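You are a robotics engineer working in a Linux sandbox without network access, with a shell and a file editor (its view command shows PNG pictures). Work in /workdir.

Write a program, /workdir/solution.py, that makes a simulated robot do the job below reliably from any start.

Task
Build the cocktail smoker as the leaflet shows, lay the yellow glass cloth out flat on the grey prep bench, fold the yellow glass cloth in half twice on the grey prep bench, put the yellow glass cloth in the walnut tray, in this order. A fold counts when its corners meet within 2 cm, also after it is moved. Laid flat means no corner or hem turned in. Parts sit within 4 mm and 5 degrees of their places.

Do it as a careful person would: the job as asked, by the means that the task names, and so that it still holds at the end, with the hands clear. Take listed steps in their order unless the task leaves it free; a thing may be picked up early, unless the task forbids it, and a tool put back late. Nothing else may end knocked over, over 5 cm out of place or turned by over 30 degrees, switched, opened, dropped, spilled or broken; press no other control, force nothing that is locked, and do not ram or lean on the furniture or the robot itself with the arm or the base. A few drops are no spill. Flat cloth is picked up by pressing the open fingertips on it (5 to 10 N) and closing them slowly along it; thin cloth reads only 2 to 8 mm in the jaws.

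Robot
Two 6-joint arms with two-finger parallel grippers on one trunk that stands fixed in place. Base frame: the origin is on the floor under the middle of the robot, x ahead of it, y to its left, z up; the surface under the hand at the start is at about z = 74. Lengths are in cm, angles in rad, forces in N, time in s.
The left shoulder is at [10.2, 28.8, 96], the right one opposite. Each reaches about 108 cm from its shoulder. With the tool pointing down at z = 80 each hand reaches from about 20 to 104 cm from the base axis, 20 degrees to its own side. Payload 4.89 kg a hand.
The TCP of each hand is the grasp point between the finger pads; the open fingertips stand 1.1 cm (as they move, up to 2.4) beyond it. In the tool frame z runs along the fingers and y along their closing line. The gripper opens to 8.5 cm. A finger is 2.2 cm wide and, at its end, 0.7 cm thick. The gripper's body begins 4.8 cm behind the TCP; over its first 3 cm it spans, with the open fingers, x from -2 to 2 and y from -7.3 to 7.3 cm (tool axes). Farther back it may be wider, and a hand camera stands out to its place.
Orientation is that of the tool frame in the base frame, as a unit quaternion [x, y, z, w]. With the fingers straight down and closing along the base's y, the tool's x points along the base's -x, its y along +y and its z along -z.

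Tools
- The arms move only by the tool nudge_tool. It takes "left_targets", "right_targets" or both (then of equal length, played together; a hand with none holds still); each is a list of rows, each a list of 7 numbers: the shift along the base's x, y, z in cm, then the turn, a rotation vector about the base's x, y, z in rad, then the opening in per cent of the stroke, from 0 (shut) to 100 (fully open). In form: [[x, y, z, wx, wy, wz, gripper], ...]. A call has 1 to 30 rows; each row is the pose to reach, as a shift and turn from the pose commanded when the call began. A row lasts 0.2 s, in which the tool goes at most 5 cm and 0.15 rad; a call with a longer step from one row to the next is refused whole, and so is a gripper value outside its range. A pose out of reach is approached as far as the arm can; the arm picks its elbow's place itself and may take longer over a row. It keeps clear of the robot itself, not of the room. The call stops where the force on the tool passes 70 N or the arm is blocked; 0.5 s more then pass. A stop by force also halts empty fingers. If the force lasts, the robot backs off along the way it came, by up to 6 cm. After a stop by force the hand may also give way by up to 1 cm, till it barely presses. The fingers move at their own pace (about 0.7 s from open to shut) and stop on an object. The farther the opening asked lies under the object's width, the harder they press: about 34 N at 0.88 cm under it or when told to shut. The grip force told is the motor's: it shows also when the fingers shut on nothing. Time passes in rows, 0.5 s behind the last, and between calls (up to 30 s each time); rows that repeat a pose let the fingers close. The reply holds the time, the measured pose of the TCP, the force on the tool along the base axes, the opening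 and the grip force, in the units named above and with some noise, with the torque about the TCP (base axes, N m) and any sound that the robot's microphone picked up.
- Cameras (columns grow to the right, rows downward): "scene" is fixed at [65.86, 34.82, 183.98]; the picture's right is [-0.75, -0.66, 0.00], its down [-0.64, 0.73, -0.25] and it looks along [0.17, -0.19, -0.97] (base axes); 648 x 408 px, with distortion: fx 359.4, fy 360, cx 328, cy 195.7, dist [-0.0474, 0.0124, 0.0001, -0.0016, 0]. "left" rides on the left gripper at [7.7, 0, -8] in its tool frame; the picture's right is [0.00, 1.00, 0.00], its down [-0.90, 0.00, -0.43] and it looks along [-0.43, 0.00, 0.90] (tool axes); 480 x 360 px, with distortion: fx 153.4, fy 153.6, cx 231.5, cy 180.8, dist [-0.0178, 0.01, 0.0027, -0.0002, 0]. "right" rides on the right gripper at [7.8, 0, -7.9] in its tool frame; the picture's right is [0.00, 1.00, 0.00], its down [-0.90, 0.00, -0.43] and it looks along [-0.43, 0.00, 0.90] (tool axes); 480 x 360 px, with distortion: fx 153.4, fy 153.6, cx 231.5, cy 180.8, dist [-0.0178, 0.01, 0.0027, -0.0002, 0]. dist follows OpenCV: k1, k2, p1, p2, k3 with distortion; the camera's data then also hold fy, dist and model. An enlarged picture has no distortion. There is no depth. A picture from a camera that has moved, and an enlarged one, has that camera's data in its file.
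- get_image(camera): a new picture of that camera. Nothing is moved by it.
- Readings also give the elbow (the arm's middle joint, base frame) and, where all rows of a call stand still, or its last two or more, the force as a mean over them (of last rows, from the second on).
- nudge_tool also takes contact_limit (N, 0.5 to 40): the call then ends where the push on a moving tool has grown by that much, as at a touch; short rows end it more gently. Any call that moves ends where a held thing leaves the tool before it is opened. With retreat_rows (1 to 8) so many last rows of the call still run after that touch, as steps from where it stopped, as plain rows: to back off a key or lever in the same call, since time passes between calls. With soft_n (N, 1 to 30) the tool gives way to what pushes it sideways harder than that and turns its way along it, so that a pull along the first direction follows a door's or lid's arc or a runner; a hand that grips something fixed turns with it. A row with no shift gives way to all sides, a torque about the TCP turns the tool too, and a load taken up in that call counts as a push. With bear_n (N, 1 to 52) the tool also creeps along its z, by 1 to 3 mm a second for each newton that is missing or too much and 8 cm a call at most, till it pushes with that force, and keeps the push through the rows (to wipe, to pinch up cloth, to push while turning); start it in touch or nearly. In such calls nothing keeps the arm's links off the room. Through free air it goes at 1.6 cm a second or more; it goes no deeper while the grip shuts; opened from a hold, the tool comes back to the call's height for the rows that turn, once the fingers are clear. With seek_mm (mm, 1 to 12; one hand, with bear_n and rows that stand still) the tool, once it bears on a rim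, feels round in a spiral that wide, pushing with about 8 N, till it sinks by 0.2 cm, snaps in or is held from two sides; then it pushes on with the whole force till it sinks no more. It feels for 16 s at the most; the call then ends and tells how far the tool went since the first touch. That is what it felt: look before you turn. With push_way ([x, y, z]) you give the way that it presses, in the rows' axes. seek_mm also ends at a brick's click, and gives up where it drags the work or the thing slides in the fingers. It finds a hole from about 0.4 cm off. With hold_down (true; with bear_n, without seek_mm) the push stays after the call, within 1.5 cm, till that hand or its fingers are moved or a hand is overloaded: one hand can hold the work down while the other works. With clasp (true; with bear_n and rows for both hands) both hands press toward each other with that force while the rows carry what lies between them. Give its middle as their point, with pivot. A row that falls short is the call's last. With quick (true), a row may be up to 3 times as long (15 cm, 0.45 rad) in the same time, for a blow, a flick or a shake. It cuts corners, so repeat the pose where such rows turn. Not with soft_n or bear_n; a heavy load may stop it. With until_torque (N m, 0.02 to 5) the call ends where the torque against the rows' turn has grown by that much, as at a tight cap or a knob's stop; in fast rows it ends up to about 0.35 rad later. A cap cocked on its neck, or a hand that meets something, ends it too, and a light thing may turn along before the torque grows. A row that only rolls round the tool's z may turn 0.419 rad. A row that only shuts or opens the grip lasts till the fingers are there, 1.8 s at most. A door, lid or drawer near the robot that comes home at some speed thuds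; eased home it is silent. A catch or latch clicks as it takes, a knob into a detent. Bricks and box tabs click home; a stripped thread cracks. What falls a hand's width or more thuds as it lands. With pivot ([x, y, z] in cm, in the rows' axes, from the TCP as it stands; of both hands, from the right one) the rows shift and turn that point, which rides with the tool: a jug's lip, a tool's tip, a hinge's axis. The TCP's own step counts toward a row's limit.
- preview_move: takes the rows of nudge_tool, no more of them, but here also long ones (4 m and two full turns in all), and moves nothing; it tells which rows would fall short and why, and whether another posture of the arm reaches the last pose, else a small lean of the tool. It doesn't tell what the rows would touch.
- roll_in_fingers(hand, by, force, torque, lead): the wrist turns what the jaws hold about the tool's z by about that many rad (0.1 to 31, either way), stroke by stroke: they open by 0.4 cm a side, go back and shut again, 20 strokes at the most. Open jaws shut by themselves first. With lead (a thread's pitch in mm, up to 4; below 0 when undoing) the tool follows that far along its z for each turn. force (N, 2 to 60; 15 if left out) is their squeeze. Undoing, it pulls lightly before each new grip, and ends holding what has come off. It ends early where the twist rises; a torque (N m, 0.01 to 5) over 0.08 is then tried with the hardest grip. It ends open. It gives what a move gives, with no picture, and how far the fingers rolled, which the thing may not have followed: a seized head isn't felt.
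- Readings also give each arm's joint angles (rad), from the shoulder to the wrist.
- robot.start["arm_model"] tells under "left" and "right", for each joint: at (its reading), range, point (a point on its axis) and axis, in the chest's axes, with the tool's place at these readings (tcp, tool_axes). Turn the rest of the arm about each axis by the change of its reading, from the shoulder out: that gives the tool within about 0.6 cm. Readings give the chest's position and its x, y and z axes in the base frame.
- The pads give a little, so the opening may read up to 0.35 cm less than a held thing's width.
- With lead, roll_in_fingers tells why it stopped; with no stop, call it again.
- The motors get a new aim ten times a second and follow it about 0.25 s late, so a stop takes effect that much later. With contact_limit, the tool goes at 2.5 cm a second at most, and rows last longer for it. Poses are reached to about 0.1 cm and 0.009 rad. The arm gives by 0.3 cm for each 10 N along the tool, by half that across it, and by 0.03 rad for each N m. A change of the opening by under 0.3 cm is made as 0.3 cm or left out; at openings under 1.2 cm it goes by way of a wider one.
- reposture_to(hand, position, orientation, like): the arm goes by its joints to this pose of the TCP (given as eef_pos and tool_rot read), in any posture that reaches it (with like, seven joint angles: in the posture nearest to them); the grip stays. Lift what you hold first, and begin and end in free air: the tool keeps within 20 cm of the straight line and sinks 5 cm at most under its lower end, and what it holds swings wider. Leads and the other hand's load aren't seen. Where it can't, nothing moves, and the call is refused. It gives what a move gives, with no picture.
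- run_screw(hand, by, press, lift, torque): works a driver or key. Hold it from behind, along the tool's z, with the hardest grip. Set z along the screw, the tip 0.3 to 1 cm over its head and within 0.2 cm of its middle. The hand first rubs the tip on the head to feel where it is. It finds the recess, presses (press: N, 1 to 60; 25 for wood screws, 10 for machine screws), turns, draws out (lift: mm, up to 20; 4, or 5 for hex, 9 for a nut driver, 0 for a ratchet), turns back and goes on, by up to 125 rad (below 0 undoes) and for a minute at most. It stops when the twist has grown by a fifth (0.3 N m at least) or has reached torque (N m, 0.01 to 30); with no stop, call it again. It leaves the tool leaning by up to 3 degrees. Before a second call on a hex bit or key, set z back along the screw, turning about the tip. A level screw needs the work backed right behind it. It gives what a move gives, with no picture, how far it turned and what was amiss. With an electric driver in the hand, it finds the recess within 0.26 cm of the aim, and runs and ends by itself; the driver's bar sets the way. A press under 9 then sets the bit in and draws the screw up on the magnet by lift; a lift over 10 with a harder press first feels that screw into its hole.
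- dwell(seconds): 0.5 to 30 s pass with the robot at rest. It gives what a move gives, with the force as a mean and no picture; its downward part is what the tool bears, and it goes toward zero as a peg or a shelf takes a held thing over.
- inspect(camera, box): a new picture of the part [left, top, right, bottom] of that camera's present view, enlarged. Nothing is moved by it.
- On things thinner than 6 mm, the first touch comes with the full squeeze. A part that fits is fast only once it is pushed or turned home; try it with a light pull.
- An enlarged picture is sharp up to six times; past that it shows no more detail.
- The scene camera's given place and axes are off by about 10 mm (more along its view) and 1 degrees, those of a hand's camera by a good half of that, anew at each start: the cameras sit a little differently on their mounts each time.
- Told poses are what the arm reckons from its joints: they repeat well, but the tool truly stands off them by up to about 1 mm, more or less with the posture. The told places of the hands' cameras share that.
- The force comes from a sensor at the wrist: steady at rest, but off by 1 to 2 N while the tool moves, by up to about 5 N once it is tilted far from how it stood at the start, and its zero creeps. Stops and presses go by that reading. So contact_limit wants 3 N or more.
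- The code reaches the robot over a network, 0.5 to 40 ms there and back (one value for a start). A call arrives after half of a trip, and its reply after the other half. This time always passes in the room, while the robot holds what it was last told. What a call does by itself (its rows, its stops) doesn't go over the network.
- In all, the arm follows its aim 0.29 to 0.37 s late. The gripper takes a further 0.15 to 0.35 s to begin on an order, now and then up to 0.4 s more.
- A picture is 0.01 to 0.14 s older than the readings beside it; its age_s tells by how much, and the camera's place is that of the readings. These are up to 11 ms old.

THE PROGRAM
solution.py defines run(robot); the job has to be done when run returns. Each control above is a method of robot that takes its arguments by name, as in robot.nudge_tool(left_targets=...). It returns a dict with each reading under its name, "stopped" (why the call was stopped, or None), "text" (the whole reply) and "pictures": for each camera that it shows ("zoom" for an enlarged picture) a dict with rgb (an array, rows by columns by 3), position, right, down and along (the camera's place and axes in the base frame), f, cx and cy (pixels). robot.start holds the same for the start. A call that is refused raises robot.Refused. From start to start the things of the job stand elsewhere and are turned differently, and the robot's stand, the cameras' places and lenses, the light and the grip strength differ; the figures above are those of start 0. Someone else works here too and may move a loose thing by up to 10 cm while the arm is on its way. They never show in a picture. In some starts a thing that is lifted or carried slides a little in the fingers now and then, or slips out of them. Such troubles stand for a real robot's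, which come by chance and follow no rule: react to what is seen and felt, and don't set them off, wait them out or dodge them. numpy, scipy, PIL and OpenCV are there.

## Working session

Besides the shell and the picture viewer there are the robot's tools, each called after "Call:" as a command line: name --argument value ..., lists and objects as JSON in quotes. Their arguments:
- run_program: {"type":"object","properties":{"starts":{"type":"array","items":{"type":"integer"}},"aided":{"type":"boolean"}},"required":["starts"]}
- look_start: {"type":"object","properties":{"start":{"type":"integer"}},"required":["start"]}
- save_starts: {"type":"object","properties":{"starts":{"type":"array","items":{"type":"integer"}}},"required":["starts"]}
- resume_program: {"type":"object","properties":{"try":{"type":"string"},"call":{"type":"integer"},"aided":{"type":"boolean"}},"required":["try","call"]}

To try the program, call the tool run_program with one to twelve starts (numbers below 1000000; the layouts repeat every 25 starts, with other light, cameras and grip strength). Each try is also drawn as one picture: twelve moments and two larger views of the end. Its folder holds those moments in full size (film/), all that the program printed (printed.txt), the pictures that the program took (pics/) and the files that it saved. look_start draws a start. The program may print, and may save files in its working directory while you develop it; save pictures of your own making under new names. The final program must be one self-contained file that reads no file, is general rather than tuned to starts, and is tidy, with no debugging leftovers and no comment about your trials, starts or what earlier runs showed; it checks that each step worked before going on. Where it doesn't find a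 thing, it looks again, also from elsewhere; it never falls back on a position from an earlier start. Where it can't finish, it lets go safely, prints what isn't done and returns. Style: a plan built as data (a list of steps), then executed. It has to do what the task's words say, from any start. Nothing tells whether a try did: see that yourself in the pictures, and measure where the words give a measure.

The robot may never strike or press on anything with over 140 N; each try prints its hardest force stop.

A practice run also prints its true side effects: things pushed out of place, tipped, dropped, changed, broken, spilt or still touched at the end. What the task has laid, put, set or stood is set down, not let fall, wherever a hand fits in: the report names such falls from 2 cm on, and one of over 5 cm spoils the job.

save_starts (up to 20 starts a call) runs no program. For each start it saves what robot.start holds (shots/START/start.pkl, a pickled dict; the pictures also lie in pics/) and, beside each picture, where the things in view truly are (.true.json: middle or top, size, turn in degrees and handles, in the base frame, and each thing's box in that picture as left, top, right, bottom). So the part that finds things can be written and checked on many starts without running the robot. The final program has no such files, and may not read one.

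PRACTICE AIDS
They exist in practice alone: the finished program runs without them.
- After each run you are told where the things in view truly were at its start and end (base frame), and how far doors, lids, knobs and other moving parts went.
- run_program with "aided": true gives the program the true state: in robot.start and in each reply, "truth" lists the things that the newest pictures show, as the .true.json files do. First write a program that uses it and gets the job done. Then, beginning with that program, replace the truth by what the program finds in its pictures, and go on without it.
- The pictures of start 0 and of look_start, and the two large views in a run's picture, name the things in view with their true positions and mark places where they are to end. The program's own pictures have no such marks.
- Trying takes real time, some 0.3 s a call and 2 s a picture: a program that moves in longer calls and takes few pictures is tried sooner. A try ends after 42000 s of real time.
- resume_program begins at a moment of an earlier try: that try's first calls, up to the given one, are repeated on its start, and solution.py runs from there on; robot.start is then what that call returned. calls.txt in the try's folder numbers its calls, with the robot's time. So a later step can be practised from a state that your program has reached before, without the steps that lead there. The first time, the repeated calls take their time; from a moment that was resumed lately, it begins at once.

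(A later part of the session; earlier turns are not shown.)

```bash
cd /workdir && cat src/a_base.py src/d_arms.py; cat dev/dbg2.py dev/r11.py dev/r17.py dev/r4.py
```

```text
"""Builds the cocktail smoker, lays the glass cloth flat, folds it twice and puts it in the tray.

Lengths are in cm, angles in rad, forces in N; places are in the robot's base frame.
"""
from dataclasses import dataclass, replace
from functools import cached_property
from typing import Callable

import cv2
import numpy as np
from scipy import ndimage
from scipy.spatial.transform import Rotation

LEFT, RIGHT = HANDS = ("left", "right")
BENCH = 74.0
UP = np.array([0.0, 0.0, 1.0])
ARM_BASE = {LEFT: np.array([6.0, 42.0, 96.0]), RIGHT: np.array([6.0, -42.0, 96.0])}


class Trouble(Exception):
    """A step can't be finished."""


# ---------------------------------------------------------------- geometry

def vec(*values):
    return np.array(values, float)


def norm(v):
    return np.linalg.norm(v, axis=-1)


def unit(v):
    return v / np.maximum(norm(v), 1e-9)[..., None]


def level(v):
    """The horizontal part of a vector."""
    return vec(v[0], v[1], 0)


def at_height(point, z):
    return vec(point[0], point[1], z)


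def heading(angle):
    return vec(np.cos(angle), np.sin(angle), 0)


def bearing(v):
    return np.arctan2(v[1], v[0])


def wrap(angle, period=2 * np.pi):
    return (angle + period / 2) % period - period / 2


def angle_between(a, b):
    return np.arctan2(norm(np.cross(a, b)), a @ b)


def turn(rotation_vector):
    return Rotation.from_rotvec(rotation_vector).as_matrix()


def swing(a, b):
    """The rotation vector of the shortest turn from direction a to direction b."""
    return unit(np.cross(a, b)) * angle_between(a, b)


def leaning(angle, toward):
    """The unit vector that leans from the vertical by an angle toward a bearing."""
    return np.cos(angle) * UP + np.sin(angle) * heading(toward)


# ---------------------------------------------------------------- the arms

STROKE = 8.5
FINGERS_DOWN = np.diag([-1.0, 1.0, -1.0])
CLEAR_HEIGHT = BENCH + 20


def finger_length(opening):
    """How far the fingertips stand beyond the TCP."""
    return 2.4 - 1.3 * ((opening - 0.5) / 8) ** 2


@dataclass(frozen=True)
class Aim:
    """A pose of the tool: fingers down, turned by yaw, then leaned by a horizontal rotation vector."""
    tcp: np.ndarray
    yaw: float = 0.0
    lean: np.ndarray = (0.0, 0.0, 0.0)

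    @staticmethod
    def of(tcp, axes, yaw_near=0.0):
        lean = swing(-UP, axes[:, 2])
        yaw = bearing(-turn(-lean) @ axes[:, 0])
        return Aim(tcp, yaw_near + wrap(yaw - yaw_near), lean)

    @cached_property
    def axes(self):
        return turn(self.lean) @ turn(self.yaw * UP) @ FINGERS_DOWN

    def point(self, local):
        return self.tcp + local @ self.axes.T

    def moved(self, shift):
        return replace(self, tcp=self.tcp + shift)

    def raised_to(self, z):
        return self.moved(max(0, z - self.tcp[2]) * UP)

    def toward(self, other, share):
        mix = [(1 - share) * np.asarray(a) + share * np.asarray(b)
               for a, b in ((self.tcp, other.tcp), (self.yaw, other.yaw), (self.lean, other.lean))]
        return Aim(*mix)


def spare_reach(hand, aim):
    """How much farther the arm could stretch, or its wrist sink toward the bench, with the tool at this aim."""
    wrist = aim.point(vec(0, 0, -24.2)) - ARM_BASE[hand]
    outward = heading(bearing(wrist) + np.arcsin(min(1, 13.4 / norm(wrist[:2]))) * (1 if hand == LEFT else -1))
    wrist = wrist - 10 * unit(np.cross(aim.axes[:, 2], np.cross(UP, outward)))
    stretch = 81.7 - np.hypot(wrist @ outward, wrist[2])
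    x, _, z = ARM_BASE[hand] + wrist
    return min(stretch, max(z - (BENCH + 10), 47 - x))


def within_reach(hand, aim, pivot=0.0, spare=1.0, level_jaws=False):
    """The aim, leaned outward about a point on the tool's axis as little as the arm needs;
    with level_jaws only about the jaws' closing line."""
    pivot = vec(0, 0, pivot)
    outward = np.cross(-UP, unit(level(aim.tcp - ARM_BASE[hand])))
    if level_jaws:
        outward = aim.axes[:, 1] * np.sign(aim.axes[:, 1] @ outward)
    for angle in np.arange(0, 0.8 if level_jaws else 1.2, 0.02):
        axes = turn(angle * outward) @ aim.axes
        leaned = Aim.of(aim.point(pivot) - axes @ pivot, axes, aim.yaw)
        if spare_reach(hand, leaned) > spare:
            return leaned
    raise Trouble(f"the {hand} hand can't reach {np.round(aim.tcp)}")


class Arms:
    """The robot's two hands and their cameras."""

    def __init__(self, robot):
        self.robot = robot
        self.aim, self.opening, self.force = {}, {}, {}
        self.read(robot.start)
        self.grip = dict(self.opening)
        self.mount = {hand: np.zeros(6) for hand in HANDS}
        self.cameras = {}
        for hand in HANDS:
            picture, aim = self.plain(hand), self.aim[hand]
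            self.cameras[hand] = replace(picture, eye=(picture.eye - aim.tcp) @ aim.axes, axes=aim.axes.T @ picture.axes)

    def read(self, reply):
        for hand, sign in zip(HANDS, (1, -1)):
            joints = reply[f"{hand}_joint angles"]
            axes = Rotation.from_quat(reply[f"{hand}_tool_rot"]).as_matrix()
            self.aim[hand] = Aim.of(vec(*reply[f"{hand}_eef_pos"]), axes, sign * (joints[6] - joints[0]))
            self.opening[hand] = reply[f"{hand}_opening"]
            self.force[hand] = vec(*reply.get(f"{hand}_mean force", reply[f"{hand}_contact_force"]))

    def play(self, rows, **options):
        """Plays rows (aim, opening) for each hand named; tells why they were stopped, if they were."""
        for first in range(0, max(map(len, rows.values())), 30):
            targets = {}
            for hand, all_rows in rows.items():
                start = self.aim[hand] if first == 0 else all_rows[first - 1][0]
                targets[f"{hand}_targets"] = [
                    [*map(float, aim.tcp - start.tcp),
                     *map(float, Rotation.from_matrix(aim.axes @ start.axes.T).as_rotvec()),
                     float(np.clip(100 * opening / STROKE, 0, 100))]
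                    for aim, opening in all_rows[first:first + 30]]
                self.grip[hand] = all_rows[first:first + 30][-1][1]
            reply = self.robot.nudge_tool(**targets, **options)
            self.read(reply)
            if reply["stopped"]:
                return reply["stopped"]
        return None

    def follow(self, way, pace=4.0, rest=1, **options):
        """Moves through a list of {hand: aim} at pace cm a row; tells why it was stopped, if it was."""
        last = {hand: self.aim[hand] for hand in way[0]}
        rows = {hand: [] for hand in last}
        for goals in way:
            count = int(np.ceil(max(max(norm(goal.tcp - last[hand].tcp) / pace, 0.01,
                                        np.hypot(goal.yaw - last[hand].yaw, norm(np.subtract(goal.lean, last[hand].lean))) / 0.12)
                                    for hand, goal in goals.items())))
            for hand, goal in goals.items():
                rows[hand] += [(last[hand].toward(goal, (i + 1) / count), self.grip[hand]) for i in range(count)]
            last = goals
        return self.play({hand: r + r[-1:] * rest for hand, r in rows.items()}, **options)

    def move(self, hand, *aims, **options):
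        return self.follow([{hand: aim} for aim in aims], **options)

    def travel(self, hand, aim, height=CLEAR_HEIGHT, pace=4.0):
        """Goes to an aim over everything lower than the TCP at that height."""
        ends = [within_reach(hand, end.raised_to(height), spare=0.3) for end in (self.aim[hand], aim)]
        return self.move(hand, *ends, aim, pace=pace, rest=2)

    def feel(self, hand, aim, pace, force=4.0):
        """Moves toward an aim till something is touched; tells how far short of it the hand is."""
        self.move(hand, aim, pace=pace, rest=0, contact_limit=force)
        return norm(aim.tcp - self.aim[hand].tcp)

    def jaws(self, opening, *hands):
        self.play({hand: [(self.aim[hand], opening)] for hand in hands})

    def press(self, aims, force, openings):
        """Bears down with the fingertips while the hands follow {hand: aims} and the jaws those openings."""
        return self.play({hand: list(zip(way, openings)) for hand, way in aims.items()},
                         bear_n=force, push_way=[0, 0, -1])

    def plain(self, hand):
        return Picture.of(self.robot.get_image(camera=hand)["pictures"][hand])

    def zoom(self, hand, box):
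        return Picture.of(self.robot.inspect(camera=hand, box=[int(x) for x in box])["pictures"]["zoom"])

    def camera(self, hand):
        """The hand's camera as it stands, without a new picture."""
        camera, aim = self.cameras[hand], self.aim[hand]
        return replace(camera, eye=aim.point(camera.eye), axes=aim.axes @ camera.axes).mounted(self.mount[hand])

    def close_up(self, hand, point, radius):
        """An enlarged picture of what lies within radius of a point."""
        camera = self.camera(hand)
        half = camera.f * radius / max(norm(point - camera.eye) - radius / 2, 1)
        size = vec(*camera.rgb.shape[1::-1])
        middle = camera.pixels(point).clip(20, size - 20)
        return self.zoom(hand, [*(middle - half).clip(0), *np.minimum(middle + half, size)]).mounted(self.mount[hand])

    def overview(self, hand):
        """A sharp picture of all that the camera sees above the fingers."""
        height, width = self.cameras[hand].rgb.shape[:2]
        tiles = [self.zoom(hand, vec(column, row, column + 1, row + 1) * np.tile([width, height], 2) / 3)
                 for row in range(2) for column in range(3)]
        return mosaic(self.plain(hand), tiles).mounted(self.mount[hand])

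    def viewpoint(self, hand, point, distance, toward, slant, pitch, roll=0.0):
        """The aim from which the camera sees a point from that distance, looking toward a bearing at a slant
        from the vertical, with the tool pitched and rolled so much; both slant more where reach is short."""
        for more in np.arange(0, 1, 0.05):
            lean = -(pitch + more) * heading(toward + np.pi / 2) + roll * heading(toward)
            eye = point + distance * leaning(slant + more, toward + np.pi)
            aim = Aim(eye - Aim(eye, toward, lean).axes @ self.cameras[hand].eye, toward, lean)
            if spare_reach(hand, aim) > 1:
                return aim
        raise Trouble(f"the {hand} camera can't get near {np.round(point)}")


import json
P=json.load(open('/workdir/dev/par.json'))
def R4():
    SPY.get_image(camera='scene'); return rel([(1,0),(2,0),(3,0)])+' '+str(gaps())
def hook(cls,name,after=None,before=None):
    f=getattr(cls,name)
    def g(self,*a,**k):
        if before: before(self,*a,**k)
        try: r=f(self,*a,**k)
        except (Rumpled,Trouble) as e: log('RAISE',name,repr(e)); raise
        if after: after(self,r,*a,**k)
        return r
    setattr(cls,name,g)
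def cshow(s,r,*a,**k):
    o=r.outline
    if o is None: return log('look: no outline')
    t=(corners_true()[0].tolist(),corners_true()[1]) if 'yellow glass cloth' in SPY.truth else ''
    log(f'look area {o.area:.0f} box {o.box.middle[:2]} {o.box.bearing:.2f} {o.box.size} m{o.misfit:.2f}',[(c.point[:2].round(1).tolist(),round(float(c.flaw),1)) for c in r.corners[:4]],'TRUE',t)
hook(Cloth,'view_from',cshow)
hook(Cloth,'choose_place',lambda s,r,*a:log('PLACE',s.edge,s.room,s.place.middle))
def pinched(s,r,h,c,o):
    if s.arms.grip[h]: return log('PINCH',h,'9.9')
    t=''
    if AIDED():
        SPY.get_image(camera='scene'); d=norm(corners_true()[0]-s.arms.aim[h].point(TIP*UP)); t=f"c{d.argmin()}@{d.min():.1f}"
    log('PINCH',h,s.arms.opening[h],t,s.arms.aim[h].tcp)
hook(Cloth,'take_corner',pinched)
hook(Cloth,'spread',lambda s,r:log('SPREAD'))
hook(Cloth,'draw_in',lambda s,r:log('AREA',round(r.area)) if r.area>600 or r.misfit>2 else 0)
hook(Cloth,'put_down',before=lambda s:log('PUTDOWN',s.arms.opening))
def quality(s):
    o=s.view.outline; t=''
    if AIDED():
        C,op=corners_true(); d=[norm(C[i]-C[j]) for i,j in ((0,1),(2,3),(0,3),(1,2),(0,2),(1,3))]
        t=f"{np.round(np.array(d)-[39.5,39.5,27.3,27.3,48,48],1)} z{(C[:,2]-74.1).round(1)}"
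    return f"{o.area:.0f} m{o.misfit:.2f} {t}"
hook(Cloth,'turn_over',lambda s,r:log('TURNED',quality(s)))
hook(Cloth,'shove',before=lambda s,b,m,spin,l:log('SHOVE',(m-b.middle)[:2],round(spin,2)))
hook(Cloth,'lay_flat',lambda s,r:log('FLAT',quality(s)))
hook(Cloth,'find_tray',lambda s,r:log('TRAY',r.middle[:2],round(r.bearing,2),*([SPY.truth['walnut tray']['centre'],SPY.truth['walnut tray']['yaw']+90] if 'walnut tray' in SPY.truth else [])))
AIDED=lambda:'yellow glass cloth' in SPY.truth
hook(Cloth,'take_by_faces',lambda s,r,aims,o:log('FACES',r,[s.arms.opening[h] for h in aims],R4() if AIDED() and P.get('verbose') else ''))
def layers():
    C,_=corners_true(); return ' '.join(str(np.round(C[i]-C[3],1)[:2]) for i in (2,1,0))+f" z{C[[3,2,1,0],2].argsort()}"
def edge_hook(s,r,*a,**k):
    t=''
    if AIDED():
        C,_=corners_true(); t=C[np.argsort(C[:,0])].round(1).tolist()
    log('EDGE',np.round(s.edge-np.sort(r.corners[:,0])[:2],1),round(s.edge-s.view.outline.rim[:,0].min(),1),r.corners[:,:2].round(1).tolist(),t)
hook(Cloth,'bring_to_edge',edge_hook)
def folded(s,r,f):
    t=(rel([(1,0),(2,3)]) if f.lead else layers()) if AIDED() else ''
    log('FOLD',t,max(gaps()) if AIDED() and not f.lead else '',s.view.outline.box.size)
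hook(Cloth,'fold',folded)
hook(Cloth,'put_away',lambda s,r:log('STOWED',*((layers(),max(gaps())) if AIDED() else ())))
_cn=TopView.corner_near
def cn(s,g,o):
    r=_cn(s,g,o); log('far',g[:2],r,corners_true()[0].tolist() if AIDED() else ''); return r
TopView.corner_near=cn
FOLDS=(FIRST_FOLD,SECOND_FOLD)
def run(robot):
    try:
        cloth=begin(robot); CHECK[0]=1
        steps=[cloth.lay_flat,lambda:cloth.fold(FOLDS[0]),lambda:cloth.fold(FOLDS[1]),cloth.put_away]
        if P.get('first',0): cloth.look()
        for s in steps[P.get('first',0):P.get('last',4)]: s()
    except Exception as e: print('TROUBLE',repr(e)); log(traceback.format_exc())
_run=run
def added(s,r,f): log('ADDED',f.part.name)
hook(Smoker,'add',added)
hook(Smoker,'pick',lambda s,r,f,p:log('PICK',f.part.name,r is not None))
def built(s):
    SPY.get_image(camera='scene'); log('SMOKER',stack_errors() if AIDED() else ''); CHECK[0]=1
hook(Cloth,'choose_place',lambda s,r:pickle.dump((s.arms.mount[LEFT],s.edge,s.room,s.stack,s.place.middle),open(f'/workdir/dev/state_{START}.pkl','wb')),built)
def run(robot):
    global SPY
    robot=SPY=Spy(robot)
    try: _run(robot)
    except Exception as e: print('CRASH',repr(e)); log(traceback.format_exc())

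def begin(robot):
    global SPY
    robot=SPY=Spy(robot)
    arms=Arms(robot); smoker=Smoker(arms); cloth=Cloth(arms,smoker); f=f'/workdir/dev/state_{START}.pkl'
    if (robot.start['time']>1 or P.get('quick')) and os.path.exists(f):
        arms.mount[LEFT],cloth.edge,cloth.room,cloth.stack,m=pickle.load(open(f,'rb')); cloth.place=Box(m,0,CLOTH); cloth.lane=cloth.free_y(min(5,cloth.stack[1]-31),CLOTH[1]/2+2); return cloth
    arms.travel(RIGHT,PARKED[RIGHT])
    robot.get_image(camera='scene'); slate=vec(*SPY.truth['serving slate']['centre'])
    smoker.true_camera(Pose(at_height(slate,75.4),UP))
    cloth.choose_place()
    try: pickle.dump((arms.mount[LEFT],cloth.edge,cloth.room,cloth.stack,cloth.place.middle),open(f,'wb'))
    except Exception as e: log(e)
    return cloth
def rel(pairs):
    C,_=corners_true(); return ' '.join(str(np.round(C[i]-C[j],1)) for i,j in pairs)
def links(hand,aim):
    sg=SIDE[hand]; B=ARM_BASE[hand]; z=aim.axes[:,2]
    W3=aim.tcp-24.2*z; w=W3-B
    u=heading(bearing(w)+sg*np.arcsin(13.3/norm(w[:2]))); s=-sg*np.cross(UP,u)
    a5=unit(np.cross(z,np.cross(UP,u))); W2=W3-10*a5; W1=W2-13.3*s
    d=W1-B; r=min(norm(d),81.69); al=np.arctan2(d[2],d@u)+np.arccos((42.5**2+r*r-39.2**2)/(2*42.5*r))
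    E=B+42.5*(np.cos(al)*u+np.sin(al)*UP)
    P=aim.point
    return {'upper':(B+13.8*s,E+13.8*s,5.4),'elbow':(E+16*s,E,6.2),'fore':(E+.7*s,W1+.7*s,4.2),'w1':(W1-2*s,W2,4.2),'w2':(W2-3*a5,W3,4.2),
            'w3':(W3-3*z,aim.tcp-11*z,4.2),'grip':(P(vec(0,-4.5,-7)),P(vec(0,4.5,-7)),2.5),'cam':(P(vec(0,0,-9)),P(vec(7.7,0,-9)),2.8),'fing':(P(vec(0,0,-5)),P(vec(0,0,1)),1.4)}
T=np.linspace(0,1,25)[:,None]
def gap(aims):
    L,R=(links(h,aims[h]) for h in HANDS)
    return min((round(float(norm((a+T*(b-a))[:,None]-(c+T*(d-c))).min()-r-q),1),k,m) for k,(a,b,r) in L.items() for m,(c,d,q) in R.items())
def stackgap(aims,xy):
    out=[]
    for h in aims:
        for k,(a,b,r) in links(h,aims[h]).items():
            p=a+T*(b-a); out.append((round(float((distance_to_cylinder(p,Pose(vec(*xy,74),UP),4.8,14.4)-r).min()),1),h,k))
    return min(out)

_play=Arms.play
def play(self,rows,**o):
    n=max(map(len,rows.values())); g=[];k=[]
    sl=SPY.truth.get('serving slate')
    for i in list(range(0,n,2))+[n-1]:
        a={h:rows[h][i][0] if h in rows else self.aim[h] for h in HANDS}
        g.append(gap(a))
        if sl and CHECK[0]: k.append(stackgap(a,sl['centre'][:2]))
    if min(g)[0]<3.5: log('   ARMGAP',min(g))
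    if k and min(k)[0]<3: log('   STACKGAP',min(k))
    return _play(self,rows,**o)
Arms.play=play
CHECK=[0]
```

```bash
cd /workdir && cut -c1-220 runs/059_start3/log.txt | head -120
```

```text
[  65 #14] PICK glass True
[  87 #25] ADDED glass
[ 105 #31] PICK oak top True
[ 127 #42] ADDED oak top
[ 146 #48] PICK burner cup True
[ 172 #59] ADDED burner cup
[ 191 #67] PICK lid False
[ 223 #77] PICK lid True
[ 246 #88] ADDED lid
[ 246 #88] SMOKER [ 0.  -0.1  4.1]/0 [ 0.  -0.1  9.1]/0 [ 0.  -0.1 11. ]/0 [ 0.  -0.1 12.2]/0
[ 250 #90] look area 374 box [81.28 -0.28] -0.24 [20.25 18.96] m3.28 [([69.8, -5.9], 2.2), ([94.7, 1.9], 2.7), ([75.5, -10.1], 3.6)] TRUE ([[84.1, -10.0, 74.1], [72.7, -2.1, 74.4], [70.1, -5.6, 74.4], [95.0, 2.2, 74.1]],
[ 250 #90] PLACE 56.69999999999992 [-24.7   18.66] [78.95  1.51 74.  ]
[ 255 #92] look area 366 box [81.05 -0.21] -0.13 [20.28 18.93] m3.71 [([69.8, -5.9], 2.5), ([94.7, 1.8], 3.0), ([75.6, -10.1], 3.6)] TRUE ([[84.1, -10.0, 74.1], [72.7, -2.1, 74.4], [70.1, -5.6, 74.4], [95.0, 2.2, 74.1]],
[ 255 #92] AREA 366
[ 275 #97] PINCH right 0.29 c2@0.6 [70.81 -3.81 79.  ]
[ 285 #100] look area 448 box [ 82.25 -23.06] -1.33 [38.67 10.76] m3.78 [([68.9, -6.5], 0.7), ([91.3, -43.9], 3.2), ([87.8, -7.6], 9.7), ([75.1, -28.2], 11.5)] TRUE ([[86.5, -11.5, 74.1], [76.5, -28.6, 74.7], [78.3, -28.
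[ 300 #104] PINCH left 0.22 c3@2.0 [71.06 -7.97 79.06]
[ 332 #114] SPREAD
[ 341 #116] look area 1031 box [78.74  1.01] 0.01 [38.41 26.99] m1.23 [([59.4, -12.5], 1.2), ([98.5, -11.7], 1.6), ([60.6, 14.8], 2.0), ([96.7, 15.2], 3.1)] TRUE ([[99.0, -11.7, 74.1], [59.6, -12.1, 74.1], [60.5, 14.8, 7
[ 341 #116] AREA 1031
[ 341 #116] AREA 1031
[ 341 #116] SHOVE [-5.53 -4.85] -0.01
[ 359 #124] look area 1018 box [73.75 -2.73] 0.06 [37.86 27.02] m1.40 [([93.6, -14.4], 1.6), ([55.5, 9.9], 1.7), ([91.0, 12.6], 2.5), ([54.9, -17.6], 3.2)] TRUE ([[94.2, -14.5, 74.1], [55.0, -17.1, 73.4], [56.1, 9.9, 71.
[ 359 #124] EDGE [3.2 1.6] 2.2 [[91.9, 11.8], [53.5, 9.6], [55.1, -17.3], [93.4, -15.1]] [[55.0, -17.1, 73.4], [56.1, 9.9, 71.4], [91.4, 12.7, 74.4], [94.2, -14.5, 74.1]]
[ 378 #129] FACES True [0.25, 0.22] 
[ 421 #144] look area 997 box [74.52 -2.86] -0.02 [36.21 27.38] m1.64 [([92.2, -17.0], 1.5), ([56.1, -15.8], 2.5), ([92.8, 10.2], 3.0), ([55.0, 10.9], 4.0)] TRUE ([[54.9, -15.8, 71.0], [92.5, -16.9, 74.1], [92.3, 10.4, 7
[ 421 #144] TURNED 997 m1.64 [-1.8 -1.4 -0.3  0.1 -2.1 -0.6] z[-3.1  0.   1.7 -1.8]
[ 421 #144] SHOVE [5. 0.] 0
[ 441 #152] look area 1073 box [77.61 -2.73] -0.03 [39.1  27.43] m0.44 [([57.8, -15.6], 1.2), ([96.8, -16.9], 1.6), ([58.4, 11.4], 1.9), ([97.5, 10.4], 3.2)] TRUE ([[57.8, -15.7, 74.1], [97.3, -16.7, 74.1], [96.8, 10.6, 
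[ 441 #152] AREA 1073
[ 441 #152] SHOVE [-4.06 -1.11] 0.03
[ 458 #160] look area 1063 box [74.03 -3.8 ] -0.00 [38.89 27.37] m0.62 [([54.3, 10.0], 2.1), ([93.2, -17.5], 2.3), ([54.5, -17.5], 3.0), ([93.7, 9.8], 5.0)] TRUE ([[54.6, -17.5, 73.0], [93.9, -17.2, 74.1], [92.7, 10.0, 7
[ 458 #160] EDGE [2.4 2.3] 2.4 [[93.5, 9.8], [54.4, 10.0], [54.3, -17.4], [93.4, -17.6]] [[54.4, 9.8, 73.5], [54.6, -17.5, 73.0], [92.7, 10.0, 75.8], [93.9, -17.2, 74.1]]
[ 478 #165] FACES True [0.22, 0.22] 
[ 520 #180] look area 968 box [74.46 -3.54] -0.03 [37.53 26.1 ] m2.26 [([93.3, -16.1], 0.9), ([56.1, 10.9], 1.4), ([93.3, 6.8], 3.3), ([55.5, -16.9], 4.6)] TRUE ([[93.8, -16.1, 74.1], [54.8, -16.6, 72.5], [55.9, 11.0, 72
[ 520 #180] TURNED 968 m2.26 [-0.5 -1.4 -4.2  0.3 -1.4 -2.5] z[ 0.  -1.6 -1.8  0.2]
[ 524 #182] look area 969 box [74.45 -3.54] -0.03 [37.55 26.12] m2.21 [([93.3, -16.1], 0.9), ([56.1, 10.9], 1.3), ([93.3, 6.8], 3.1), ([55.5, -16.9], 4.9)] TRUE ([[93.8, -16.1, 74.1], [54.8, -16.6, 72.5], [55.9, 11.0, 72
[ 524 #182] SHOVE [5. 0.] 0
[ 544 #190] look area 1076 box [78.32 -2.84] 0.01 [39.15 27.52] m0.44 [([98.1, -16.3], 0.9), ([59.0, -16.6], 1.5), ([58.8, 10.6], 1.9), ([97.7, 11.4], 2.0)] TRUE ([[98.6, -16.2, 74.1], [59.1, -16.6, 74.1], [58.8, 10.6, 7
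[ 544 #190] AREA 1076
[ 544 #190] AREA 1076
[ 544 #190] SHOVE [-4.75 -1.  ] -0.01
[ 561 #198] look area 1059 box [74.07 -3.92] -0.00 [38.78 27.45] m0.98 [([55.7, 9.9], 1.3), ([93.4, -17.6], 1.6), ([93.3, 9.9], 2.2), ([54.7, -17.6], 3.7)] TRUE ([[94.0, -17.4, 74.1], [54.8, -17.5, 72.8], [55.7, 9.8, 72.
[ 561 #198] EDGE [2.5 2.3] 2.2 [[93.5, 9.7], [54.4, 9.9], [54.2, -17.6], [93.4, -17.8]] [[54.8, -17.5, 72.8], [55.7, 9.8, 72.0], [93.5, 10.3, 74.4], [94.0, -17.4, 74.1]]
[ 581 #203] FACES True [1.15, 0.22] 
[ 624 #218] look area 990 box [74.27 -3.93] -0.00 [36.06 27.4 ] m0.37 [([92.2, -17.6], 1.2), ([56.4, 10.0], 1.8), ([92.6, 9.9], 2.3), ([56.1, -17.6], 2.6)] TRUE ([[54.7, -17.5, 71.0], [92.5, -17.6, 74.2], [92.2, 10.0, 75
[ 624 #218] TURNED 990 m0.37 [-1.6 -2.1  0.   0.3 -1.3 -1.5] z[-3.1  0.1  1.3 -3.1]
[ 624 #218] AREA 990
[ 624 #218] SHOVE [-2.24  0.09] 0.0
[ 641 #226] look area 945 box [73.   -3.92] -0.00 [34.36 27.45] m0.45 [([55.8, 10.0], 1.7), ([56.0, -17.9], 2.4), ([90.6, 9.7], 2.7), ([90.2, -17.6], 2.9)] TRUE ([[55.5, -17.5, 68.6], [90.5, -17.4, 74.2], [90.0, 9.9, 75.
[ 641 #226] AREA 945
[ 641 #226] SHOVE [-1.82  0.08] 0.0
[ 657 #234] look area 885 box [72.1  -3.78] -0.00 [32.24 27.45] m0.40 [([56.2, 10.1], 1.6), ([56.0, -17.7], 2.2), ([88.6, 10.0], 2.9), ([88.3, -17.7], 3.2)] TRUE ([[56.5, -17.4, 66.6], [88.5, -17.2, 74.2], [88.0, 10.2, 7
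[ 657 #234] RAISE bring_to_edge Rumpled('the cloth slipped or lost its shape')
[ 657 #234] RAISE turn_over Rumpled('the cloth slipped or lost its shape')
[ 657 #234] PUTDOWN {'left': 8.5, 'right': 8.53}
[ 668 #238] look area 876 box [72.37 -3.77] 0.00 [31.94 27.44] m0.43 [([56.4, 10.1], 0.7), ([88.3, -17.3], 1.2), ([88.2, 10.0], 2.3), ([56.2, -17.7], 2.6)] TRUE ([[56.5, -17.4, 66.6], [88.5, -17.2, 74.2], [88.0, 10.2, 75
[ 668 #238] AREA 876
[ 668 #238] AREA 876
[ 668 #238] SHOVE [-2.4  -0.07] -0.0
[ 684 #246] look area 816 box [70.96 -3.77] 0.00 [29.7  27.44] m0.45 [([56.3, 10.1], 1.3), ([86.0, -17.3], 2.0), ([56.3, -17.8], 2.0), ([86.2, 10.0], 3.4)] TRUE ([[57.2, -17.4, 64.2], [86.2, -17.2, 74.2], [85.6, 10.2, 75
[ 684 #246] RAISE bring_to_edge Rumpled('the cloth slipped or lost its shape')
[ 684 #246] RAISE turn_over Rumpled('the cloth slipped or lost its shape')
[ 684 #246] PUTDOWN {'left': 8.5, 'right': 8.53}
[ 695 #250] look area 812 box [71.16 -3.72] 0.01 [29.54 27.43] m0.33 [([56.5, 10.1], 2.0), ([86.1, -17.3], 2.1), ([56.6, -17.9], 2.2), ([85.9, 10.0], 2.5)] TRUE ([[57.2, -17.4, 64.2], [86.2, -17.2, 74.2], [85.6, 10.2, 75
[ 695 #250] AREA 812
[ 712 #255] PINCH right 0.22 c3@9.6 [58.54  9.02 79.  ]
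[ 723 #258] look area 383 box [ 79.8  -25.15] -1.53 [29.72 13.95] m5.54 [([90.6, -43.3], 2.9), ([82.9, -10.7], 3.2), ([68.1, -25.0], 5.1), ([74.5, -10.3], 7.5)] TRUE ([[75.7, -20.6, 74.1], [83.2, -10.5, 74.2], [68.7, -24
[ 723 #258] PINCH left 9.9
[ 739 #262] look area 573 box [ 78.7 -16.8] -1.40 [40.09 13.85] m4.45 [([82.7, 5.2], 1.1), ([77.7, -38.0], 5.6), ([83.8, -41.1], 8.8), ([66.7, -13.6], 8.8)] TRUE ([[81.1, -4.5, 74.1], [82.8, 5.4, 74.3], [66.6, -13.7, 75.
[ 756 #266] PINCH left 0.22 c1@1.8 [80.72  3.43 79.04]
[ 788 #276] SPREAD
[ 798 #278] look area 645 box [70.93  4.32] -0.57 [25.55 25.42] m9.04 [([71.1, -13.1], 1.1), ([56.1, 1.1], 4.3), ([95.4, 10.7], 7.6), ([96.0, 15.1], 8.9)] TRUE ([[71.4, -13.0, 74.2], [96.0, 14.4, 74.3], [77.4, -1.3, 74.1
[ 798 #278] AREA 645
[ 817 #283] PINCH right 0.29 c0@1.3 [ 70.28 -10.89  79.07]
[ 827 #286] look area 413 box [ 78.59 -16.72] -1.53 [26.79 13.9 ] m13.80 [([72.3, -3.0], 3.9), ([69.2, -21.7], 4.4), ([84.1, -40.3], 4.8), ([91.1, -43.4], 9.3)] TRUE ([[77.9, -28.3, 88.4], [84.2, -21.8, 74.8], [76.1, -8.
[ 827 #286] PINCH left 9.9
[ 843 #290] look area 409 box [ 80.83 -13.92] -1.51 [45.85  7.24] m4.46 [([79.2, 12.1], 2.3), ([71.9, -3.0], 3.4), ([85.1, 9.0], 5.2)] TRUE ([[75.0, -23.1, 85.3], [72.7, -5.7, 74.1], [79.0, 12.2, 75.1], [77.6, -8.0, 74.6
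[ 843 #290] PINCH left 9.9
[ 860 #294] look area 373 box [ 76.62 -21.18] -1.52 [31.91 11.09] m5.21 [([78.2, -3.9], 4.4), ([85.0, -7.1], 5.7), ([68.7, -2.2], 8.9), ([78.0, -38.2], 9.2)] TRUE ([[75.8, -22.0, 85.6], [72.7, 0.3, 78.5], [77.3, -7.6, 74
[ 876 #298] PINCH left 0.47 c2@2.7 [77.55 -6.52 79.03]
[ 904 #308] SPREAD
[ 914 #310] look area 585 box [82.79  3.9 ] -1.31 [26.   24.05] m7.64 [([64.6, 16.1], 1.9), ([93.5, 14.6], 7.1), ([90.6, 16.5], 11.7)] TRUE ([[64.5, 16.1, 74.1], [87.3, -6.3, 74.1], [85.4, 2.7, 74.2], [89.6, 16.8, 76.6]]
[ 914 #310] AREA 585
[ 935 #315] PINCH right 0.29 c0@1.2 [66.34 13.61 78.84]
[ 946 #318] look area 380 box [ 82.54 -29.67] -1.07 [33.63 12.13] m5.44 [([81.3, -9.8], 3.0), ([71.6, -27.6], 4.8), ([69.7, -18.0], 5.2), ([91.7, -44.3], 5.2)] TRUE ([[78.4, -28.4, 89.2], [79.9, -22.7, 74.1], [81.3, -19.
[ 946 #318] PINCH left 9.9
[ 962 #322] look area 429 box [ 79.17 -19.35] -1.42 [42.78  9.79] m4.97 [([72.2, 1.8], 3.0), ([78.8, -36.3], 4.3), ([78.7, 3.5], 4.7), ([84.9, -3.8], 6.8)] TRUE ([[75.4, -23.3, 86.1], [71.1, -1.6, 74.1], [78.7, 3.6, 75.2
[ 962 #322] PINCH left 9.9
[ 979 #326] look area 385 box [ 74.97 -18.86] -1.28 [35.45  9.26] m7.36 [([86.0, -12.4], 4.0), ([74.8, -36.2], 5.5), ([78.1, -37.8], 10.8), ([76.1, 0.1], 12.1)] TRUE ([[75.8, -22.5, 86.5], [72.0, 0.5, 76.3], [75.1, -0.3,
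[ 991 #330] PINCH left 0.32 c2@2.5 [74.7  -2.21 78.97]
[1022 #340] SPREAD
[1032 #342] look area 284 box [85.14 10.31] 0.10 [19.69 11.38] m11.42 [([63.2, 14.4], 3.7), ([76.8, 0.6], 5.6), ([96.6, 13.6], 6.8), ([94.2, 19.0], 13.4)] TRUE ([[63.2, 14.2, 74.4], [93.6, 18.1, 76.1], [95.1, 15.9, 74.1]
[1032 #342] AREA 284
[1048 #347] PINCH right 0.29 c0@1.0 [65.76 12.9  78.82]
[1059 #350] look area 381 box [ 82.66 -25.64] -1.28 [33.12 11.82] m5.92 [([68.5, -11.5], 3.4), ([69.4, -20.3], 5.9), ([71.3, -25.7], 6.9), ([80.3, -13.3], 6.9)] TRUE ([[78.4, -28.4, 89.3], [71.7, -24.6, 74.1], [68.7, -11
[1059 #350] PINCH left 9.9
[1076 #354] look area 454 box [ 81.92 -18.71] -1.50 [42.22 10.23] m3.95 [([72.0, -7.8], 4.5), ([86.7, -41.0], 6.1), ([79.5, -36.1], 9.6)] TRUE ([[75.5, -23.4, 86.3], [82.9, -10.1, 74.1], [76.7, -2.5, 74.8], [74.0, -12.0,
[1076 #354] PINCH left 9.9
[1093 #358] look area 377 box [ 76.5  -19.59] -1.41 [35.43  8.3 ] m6.39 [([75.9, 1.4], 2.4), ([67.6, -7.0], 2.6), ([85.2, -7.3], 8.2), ([84.4, -3.4], 10.6)] TRUE ([[75.8, -22.6, 86.5], [69.9, -8.6, 74.1], [76.3, 1.3, 74.
[1093 #358]    ARMGAP (3.0, 'grip', 'cam')
[1104 #362] PINCH left 0.25 c1@2.7 [69.74 -8.52 79.14]
[1133 #372] SPREAD
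[1143 #374] look area 646 box [84.5   2.75] -1.12 [28.02 23.77] m5.31 [([98.8, -2.3], 3.3), ([83.0, -13.1], 3.6), ([92.2, 16.8], 5.2), ([63.8, 13.9], 5.5)] TRUE ([[63.5, 14.2, 74.1], [85.2, -11.0, 74.1], [90.9, 2.1, 74.1
[1143 #374] AREA 646
[1163 #379] PINCH right 0.29 c1@2.1 [ 83.27 -10.87  79.05]
[1173 #382] look area 506 box [ 75.99 -24.39] -1.54 [27.27 22.78] m12.28 [([77.9, -37.6], 2.6), ([61.5, -23.7], 2.9), ([92.7, -44.4], 3.4), ([64.2, -13.2], 3.7)] TRUE ([[61.9, -23.9, 74.1], [80.4, -29.5, 89.1], [78.2, -2
[1173 #382] PINCH left 9.9
[1189 #386] look area 783 box [ 78.11 -17.37] -1.32 [39.52 18.4 ] m5.98 [([61.2, -8.3], 2.8), ([85.0, 4.2], 3.4), ([87.2, -42.0], 4.9), ([68.0, 0.4], 5.3)] TRUE ([[66.7, -11.3, 74.8], [77.4, -24.4, 86.0], [78.1, -12.3, 7
[1189 #386] PINCH left 9.9
[1206 #390] look area 543 box [ 77.26 -19.65] -1.43 [34.25 14.16] m7.25 [([69.1, -4.5], 3.9), ([65.6, -15.7], 4.8), ([77.2, 5.4], 5.1), ([82.1, -37.0], 7.4)] TRUE ([[72.2, -8.2, 74.1], [74.9, -24.4, 85.8], [67.9, -14.9, 
[1222 #394] PINCH left 0.29 c0@3.7 [71.18 -5.95 78.92]
[1250 #404] SPREAD
[1259 #406] look area 902 box [77.95  1.59] -0.07 [34.16 26.97] m3.37 [([60.0, -10.7], 2.2), ([97.0, -8.1], 4.0), ([64.1, 13.5], 7.5), ([98.5, 12.5], 7.6)] TRUE ([[96.6, 12.7, 74.1], [64.1, 13.8, 74.9], [60.3, -10.5, 75.
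[1259 #406] AREA 902
[1259 #406] AREA 902
[1259 #406] SHOVE [-6.86 -5.44] 0.07
[1278 #414] look area 980 box [73.87 -1.52] 0.13 [37.35 26.64] m2.26 [([55.4, -17.7], 2.6), ([94.5, -10.5], 2.7), ([55.8, 9.5], 3.5), ([90.7, 13.8], 4.6)] TRUE ([[90.8, 13.9, 74.1], [55.3, 9.1, 71.3], [55.8, -17.1, 74.9]
[1278 #414] SHOVE [5. 0.] 0
[1298 #422] look area 982 box [76.88 -1.52] 0.13 [37.01 26.77] m2.48 [([57.8, 9.6], 2.5), ([60.3, -17.3], 2.6), ([97.0, -9.7], 2.8), ([94.7, 14.2], 4.5)] TRUE ([[94.8, 14.3, 74.1], [58.2, 9.4, 75.2], [60.8, -16.9, 75.2],
```

```bash
cd /workdir && sed -n 128,156p runs/059_start3/calls.txt | cut -c1-330; cat dev/dbg.py; ls runs/059_start3 runs/059_start3/pics | head -30
```

```text
128 204.2 s inspect
129 204.2 s inspect
130 204.2 s inspect
131 204.2 s get_image
132 209.6 s nudge_tool
133 209.6 s inspect
134 213.5 s nudge_tool
135 213.5 s inspect
136 217.2 s nudge_tool
137 218.4 s nudge_tool
138 218.4 s inspect
139 221.2 s nudge_tool
140 221.2 s inspect
141 223.1 s nudge_tool
142 224.2 s nudge_tool
143 227.4 s nudge_tool
144 227.4 s inspect
145 229.6 s nudge_tool
146 230.9 s nudge_tool
147 234.0 s nudge_tool
148 235.3 s nudge_tool
149 236.7 s nudge_tool
150 238.2 s nudge_tool
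151 239.0 s nudge_tool
152 241.7 s nudge_tool
153 241.7 s inspect
154 245.6 s nudge_tool
155 245.6 s inspect
156 246.1 s get_image


import time, traceback, pickle
np.set_printoptions(precision=2, suppress=True, linewidth=170)
class Spy:
    def __init__(s, robot):
        s.robot=robot; s.start=robot.start; s.Refused=robot.Refused; s.truth={}; s.t0=time.time(); s.time=0; s.n=0; s.last=None; s.see(robot.start)
        s.log=open('log.txt','w')
    def see(s,r):
        for x in r.get('truth') or []: s.truth[x['name']]=x
        s.time=r.get('time',s.time); s.last=r
        return r
    def __getattr__(s,name):
        def f(**kw):
            r=s.see(getattr(s.robot,name)(**kw))
            if name not in('get_image','inspect','preview_move'): s.n+=1
            if r.get('stopped') and 'as much as was asked' not in r['stopped']: log('   STOP',r['stopped'][:150])
            if 'sound' in r or 'thud' in r.get('text',''): log('   SOUND',[l for l in r['text'].split('\n') if 'sound' in l or 'thud' in l])
            return r
        return f
SPY=None
def log(*a): print(f"[{SPY.time:4.0f} #{SPY.n}]",*a,file=SPY.log,flush=True)
TRUE={'glass':'small rocks glass','oak top':'oak smoker top','burner cup':'steel burner cup','lid':'dark smoker lid',"slate's ring":'serving slate'}
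def note(tag,part,pose,*more):
    x=SPY.truth.get(TRUE[part.name]); m=pose.at(part.height/2)
    t=f" err {m-np.array(x['centre'])} tilt {x['tilt']}" if x and tag!='lowered' else ''
    log(f"{tag:8s}{part.name:12s} {m} t{np.degrees(pose.tilt):.0f} s{pose.support:.2f}{t}",*[np.round(v,2) for v in more])
FITS=(Fitting(GLASS,RING,0,5.72,5.0,1.2),Fitting(TOP,GLASS,6.7,4.2,3.2,0.95),Fitting(CUP,TOP,2.6,3.15,2.15,0.85),Fitting(LID,CUP,1.6,4.47,1.2,0.8))
def stack_errors():
    t=SPY.truth; b=np.array(t['serving slate']['centre'])
    return ' '.join(f"{np.array(t[TRUE[f.part.name]]['centre'])-b}/{t[TRUE[f.part.name]]['tilt']}" for f in FITS)
import os
START=int(os.getcwd().split('start')[-1]); NPIC=[0]
def corners_true():
    c=SPY.truth['yellow glass cloth']; return np.array(c['own_corners']),c['lies_open']
def gaps():
    C,_=corners_true(); return [round(float(norm(C[i]-C[j])),1) for i,j in ((0,1),(2,3),(0,3),(1,2),(0,2),(1,3))]
def trace(tag,*a):
    if tag in('pinched','lifted','turned','laid','eased','packet'):
        SPY.get_image(camera='scene'); C,o=corners_true(); a=(*a,C.tolist(),o)
    log(tag,*[np.round(x,2) if isinstance(x,(float,np.ndarray)) else x for x in a])
def show(v):
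    o=v.outline
    C,op=corners_true()
    if o is None: return log('no outline')
    log(f'look area {o.area:.0f} box {o.box.middle[:2]} {o.box.bearing:.2f} {o.box.size}',[(c.point[:2].round(1).tolist(),round(float(c.flaw),2)) for c in v.corners[:4]],'TRUE',C.tolist(),op,gaps())
runs/059_start3:
calls.txt
film
film.png
log.txt
pics
printed.txt
solution.py

runs/059_start3/pics:
000_left.json
000_left.png
000_right.json
000_right.png
000_scene.json
000_scene.png
001_left.json
001_left.png
002_right.json
002_right.png
006_zoom.json
006_zoom.png
007_zoom.json
007_zoom.png
008_zoom.json
008_zoom.png
009_zoom.json
009_zoom.png
010_zoom.json
010_zoom.png
```

```bash
cd /workdir && for s in runs/059_start*; do echo == $s; grep -E "PLACE|TURNED|FLAT|FOLD|STOWED|TRAY" $s/log.txt | cut -c1-170 | head -14; done
```

```text
== runs/059_start11
[ 239 #87] PLACE 56.999999999999915 [-3.71 45.8 ] [79.25 13.44 74.  ]
[ 408 #141] TURNED 1083 m0.36 [ 0.2 -0.2 -0.1  0.3  0.3 -0.1] z[0.1 0.  0.7 0.5]
[ 489 #169] TURNED 1087 m0.48 [ 0.2  0.   0.3  0.1  0.4 -0. ] z[0.  0.  0.  0.4]
[ 489 #169] FLAT 1087 m0.48 [ 0.2  0.   0.3  0.1  0.4 -0. ] z[0.  0.  0.  0.4]
[ 552 #191] FOLD [-0.1  0.2  0.5] [0.2 0.  0.7]  [27.84 19.79]
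[ 623 #214] FOLD [ 0.1 -0.2] [ 0.  -0.7] [-0.1 -0.9] z[0 1 2 3] 1.1 [20.34 14.03]
[ 626 #215] TRAY [ 77.4 -18.4] 0.05 [77.1, -17.6, 75.3] 2.0
[ 702 #237] STOWED [0.1 0.2] [-0.2  0.5] [-0.6  0.9] z[0 1 2 3] 1.3
== runs/059_start13
[ 218 #78] PLACE 56.69999999999992 [-8.9  35.57] [78.95 10.   74.  ]
[ 391 #132] TURNED 1088 m0.52 [ 0.2 -1.4  0.   0.2 -0.3 -0.5] z[0.1 0.  1.7 1.3]
[ 471 #160] TURNED 1086 m0.65 [ 0.1  0.   0.3 -0.   0.4 -0.2] z[0. 0. 0. 0.]
[ 471 #160] FLAT 1086 m0.65 [ 0.1  0.   0.3 -0.   0.4 -0.2] z[0. 0. 0. 0.]
[ 535 #182] FOLD [-0.7  0.1  0.2] [-0.5 -1.1  1.7]  [27.9  19.55]
[ 606 #205] FOLD [-0.4  0.3] [-0.4  0.5] [-0.5 -0.2] z[0 1 2 3] 1.0 [20.4  13.76]
[ 608 #206] TRAY [ 76.5 -24.4] 0.16 [77.3, -23.7, 75.3] 9.0
[ 685 #228] STOWED [-0.6 -0.1] [-0.3  0.1] [-0.9  0.2] z[0 1 2 3] 1.8
== runs/059_start15
[ 209 #78] PLACE 56.69999999999992 [-17.05  23.05] [78.95  5.9  74.  ]
[ 376 #132] TURNED 1084 m0.46 [ 0.3 -0.8  0.1  0.4 -0.3  0.1] z[-0.1  0.   1.5 -0.7]
[ 476 #168] TURNED 1087 m0.63 [ 0.2 -0.2 -0.3  0.5  0.2 -0.1] z[ 0.   0.  -0.1  0. ]
[ 476 #168] FLAT 1087 m0.63 [ 0.2 -0.2 -0.3  0.5  0.2 -0.1] z[ 0.   0.  -0.1  0. ]
[ 537 #190] FOLD [-0.6 -0.3  0.1] [ 0.1 -0.9  0.7]  [27.93 19.6 ]
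[ 605 #213] FOLD [-0.7  0. ] [-0.1  0.8] [-0.9  0. ] z[0 2 1 3] 1.2 [20.44 13.73]
[ 607 #214] TRAY [ 75.9 -29.2] -0.05 [76.8, -29.6, 75.3] -2.0
[ 682 #236] STOWED [0.2 0.8] [1.4 0.6] [0.8 1.4] z[0 2 1 3] 1.8
== runs/059_start16
[ 214 #78] PLACE 56.69999999999992 [-3.26 44.  ] [78.95 13.89 74.  ]
[ 386 #132] TURNED 1090 m0.60 [ 0.1 -1.2 -0.1  0.2 -0.6 -0.3] z[0.1 0.  1.8 0. ]
[ 467 #160] TURNED 1091 m0.52 [ 0.2 -0.1  0.   0.   0.4 -0.3] z[0.  0.  0.  0.1]
[ 467 #160] FLAT 1091 m0.52 [ 0.2 -0.1  0.   0.   0.4 -0.3] z[0.  0.  0.  0.1]
[ 530 #182] FOLD [0.1 0.4 0.4] [ 0.1 -0.6  1.4]  [27.74 19.75]
[ 600 #205] FOLD [ 0.  -0.5] [ 0.1 -1. ] [ 0.2 -1.1] z[0 1 2 3] 1.4 [20.32 13.94]
[ 605 #207] TRAY [ 76.8 -17.5] 0.0 [75.9, -18.0, 75.3] 0.0
[ 679 #229] STOWED [0.2 0.3] [0.2 0.4] [0.4 0.4] z[0 1 2 3] 0.9
== runs/059_start18
[ 219 #78] PLACE 56.849999999999916 [-14.24  32.09] [79.1 10.  74. ]
[ 393 #132] TURNED 1080 m0.52 [ 0.2 -1.4  0.   0.2 -0.7 -0.1] z[0.1 0.  1.7 0.4]
[ 474 #160] TURNED 1081 m0.44 [ 0.2 -0.1  0.4  0.1  0.4 -0. ] z[0.  0.  0.  0.3]
[ 474 #160] FLAT 1081 m0.44 [ 0.2 -0.1  0.4  0.1  0.4 -0. ] z[0.  0.  0.  0.3]
[ 538 #182] FOLD [-0.3  0.1  0.2] [-1.3 -0.6  1.7]  [27.61 19.55]
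[ 608 #205] FOLD [-0.5  0.2] [-0.5  0.1] [-1.6 -0.1] z[0 1 2 3] 2.6 [20.23 13.93]
[ 611 #206] TRAY [ 76.8 -28.9] 0.0 [77.3, -29.1, 75.3] -1.0
[ 688 #228] STOWED [0.3 0.2] [0.3 0.4] [0.2 1.3] z[0 1 2 3] 1.8
== runs/059_start19
[ 220 #78] PLACE 56.69999999999992 [-19.45  16.45] [78.95 -0.7  74.  ]
[ 394 #132] TURNED 1000 m0.91 [-1.6 -1.2 -0.4  0.3 -1.1 -1.2] z[-3.1  0.   0.3 -2.1]
[ 496 #168] TURNED 986 m1.32 [-0.7 -1.1 -2.3  0.2 -0.8 -1.9] z[ 0.  -2.1 -2.2  0. ]
[ 601 #206] TURNED 1001 m0.57 [-1.3 -1.3 -0.3  0.4 -0.7 -1.3] z[-2.9  0.2  0.3 -2.7]
[ 702 #242] TURNED 998 m0.66 [-2.2 -2.1  0.3  0.  -1.2 -2. ] z[ 0.  -3.2 -3.   0. ]
== runs/059_start21
[ 211 #78] PLACE 56.999999999999915 [-20.35  22.41] [79.25  5.26 74.  ]
[ 377 #132] TURNED 1068 m0.62 [ 0.  -1.1 -0.1  0.2 -0.7 -0.1] z[-0.5  0.   1.7  0.5]
[ 477 #168] TURNED 1061 m1.00 [ 0.  -1.   0.3 -0.1 -0.4 -0.3] z[ 0.  -0.7 -1.6  0.1]
[ 580 #206] TURNED 1064 m0.69 [ 0.1 -0.4  0.1  0.2 -0.   0. ] z[-0.6  0.   1.2 -0.1]
[ 680 #242] TURNED 1054 m0.82 [-0.1 -1.   0.4 -0.1 -0.5 -0.2] z[ 0.  -0.8 -1.7  0.1]
[ 680 #242] FLAT 1054 m0.82 [-0.1 -1.   0.4 -0.1 -0.5 -0.2] z[ 0.  -0.8 -1.7  0.1]
[ 765 #272] FOLD [-0.3  0.   0.2] [ 0.1 -1.1  1.5]  [27.98 19.55]
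[ 834 #295] FOLD [-0.3 -0.1] [-0.1 -1.1] [-0.4 -1.4] z[0 1 2 3] 1.5 [20.61 14.03]
[ 837 #296] TRAY [ 79.5 -32.5] -0.05 [79.3, -32.8, 75.3] -1.0
[ 913 #318] STOWED [0.  0.3] [-0.6  0.5] [-0.8  1. ] z[0 1 2 3] 1.6
== runs/059_start22
[ 210 #78] PLACE 56.999999999999915 [-16.75  22.3 ] [79.25  5.15 74.  ]
[ 375 #132] TURNED 1076 m0.49 [ 0.1 -1.7 -0.1 -0.  -0.9 -0.5] z[-0.5  0.   1.8  1.1]
[ 474 #168] TURNED 1066 m0.97 [-0.1 -1.1  0.3 -0.1 -0.4 -0.4] z[ 0.  -0.8 -1.5  0. ]
[ 474 #168] FLAT 1066 m0.97 [-0.1 -1.1  0.3 -0.1 -0.4 -0.4] z[ 0.  -0.8 -1.5  0. ]
[ 558 #198] FOLD [-0.4  0.1  0.2] [ 0.4 -1.1  1.3]  [27.95 19.57]
[ 627 #221] FOLD [-0.3 -0.3] [-0.5 -0.6] [-0.4 -1.1] z[0 1 2 3] 1.4 [20.53 14.06]
[ 633 #223] TRAY [ 78.3 -29.2] 0.0 [77.7, -29.1, 75.3] -1.0
[ 711 #245] STOWED [0.  0.6] [-0.3  1. ] [-0.6  1.2] z[0 1 2 3] 1.6
== runs/059_start3
[ 250 #90] PLACE 56.69999999999992 [-24.7   18.66] [78.95  1.51 74.  ]
[ 421 #144] TURNED 997 m1.64 [-1.8 -1.4 -0.3  0.1 -2.1 -0.6] z[-3.1  0.   1.7 -1.8]
[ 520 #180] TURNED 968 m2.26 [-0.5 -1.4 -4.2  0.3 -1.4 -2.5] z[ 0.  -1.6 -1.8  0.2]
[ 624 #218] TURNED 990 m0.37 [-1.6 -2.1  0.   0.3 -1.3 -1.5] z[-3.1  0.1  1.3 -3.1]
[1486 #491] TURNED 946 m0.92 [-3.7 -5.5 -1.  -0.1 -2.8 -5.3] z[-4.2  0.   0.  -4.6]
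== runs/059_start7
[ 240 #93] PLACE 56.849999999999916 [-2.95 36.03] [79.1 14.2 74. ]
[ 411 #147] TURNED 1087 m0.56 [ 0.1 -0.2 -0.1  0.2  0.4 -0.4] z[0.  0.  0.7 0.3]
[ 492 #175] TURNED 1087 m0.46 [ 0.2  0.   0.3  0.   0.5 -0.1] z[0.  0.  0.  0.4]
[ 492 #175] FLAT 1087 m0.46 [ 0.2  0.   0.3  0.   0.5 -0.1] z[0.  0.  0.  0.4]
[ 557 #197] FOLD [-0.4  0.1  0.2] [ 0.1 -0.2  0.7]  [27.9  19.65]
[ 628 #220] FOLD [-0.1 -0.1] [0.  0.2] [-0.1 -0.3] z[0 1 2 3] 0.6 [20.31 14.04]
[ 630 #221] TRAY [ 75.9 -15.7] -0.1 [75.3, -16.5, 75.3] -6.0
[ 706 #243] STOWED [0.2 0.3] [0.7 0.4] [0.3 0.8] z[0 1 2 3] 1.1
```

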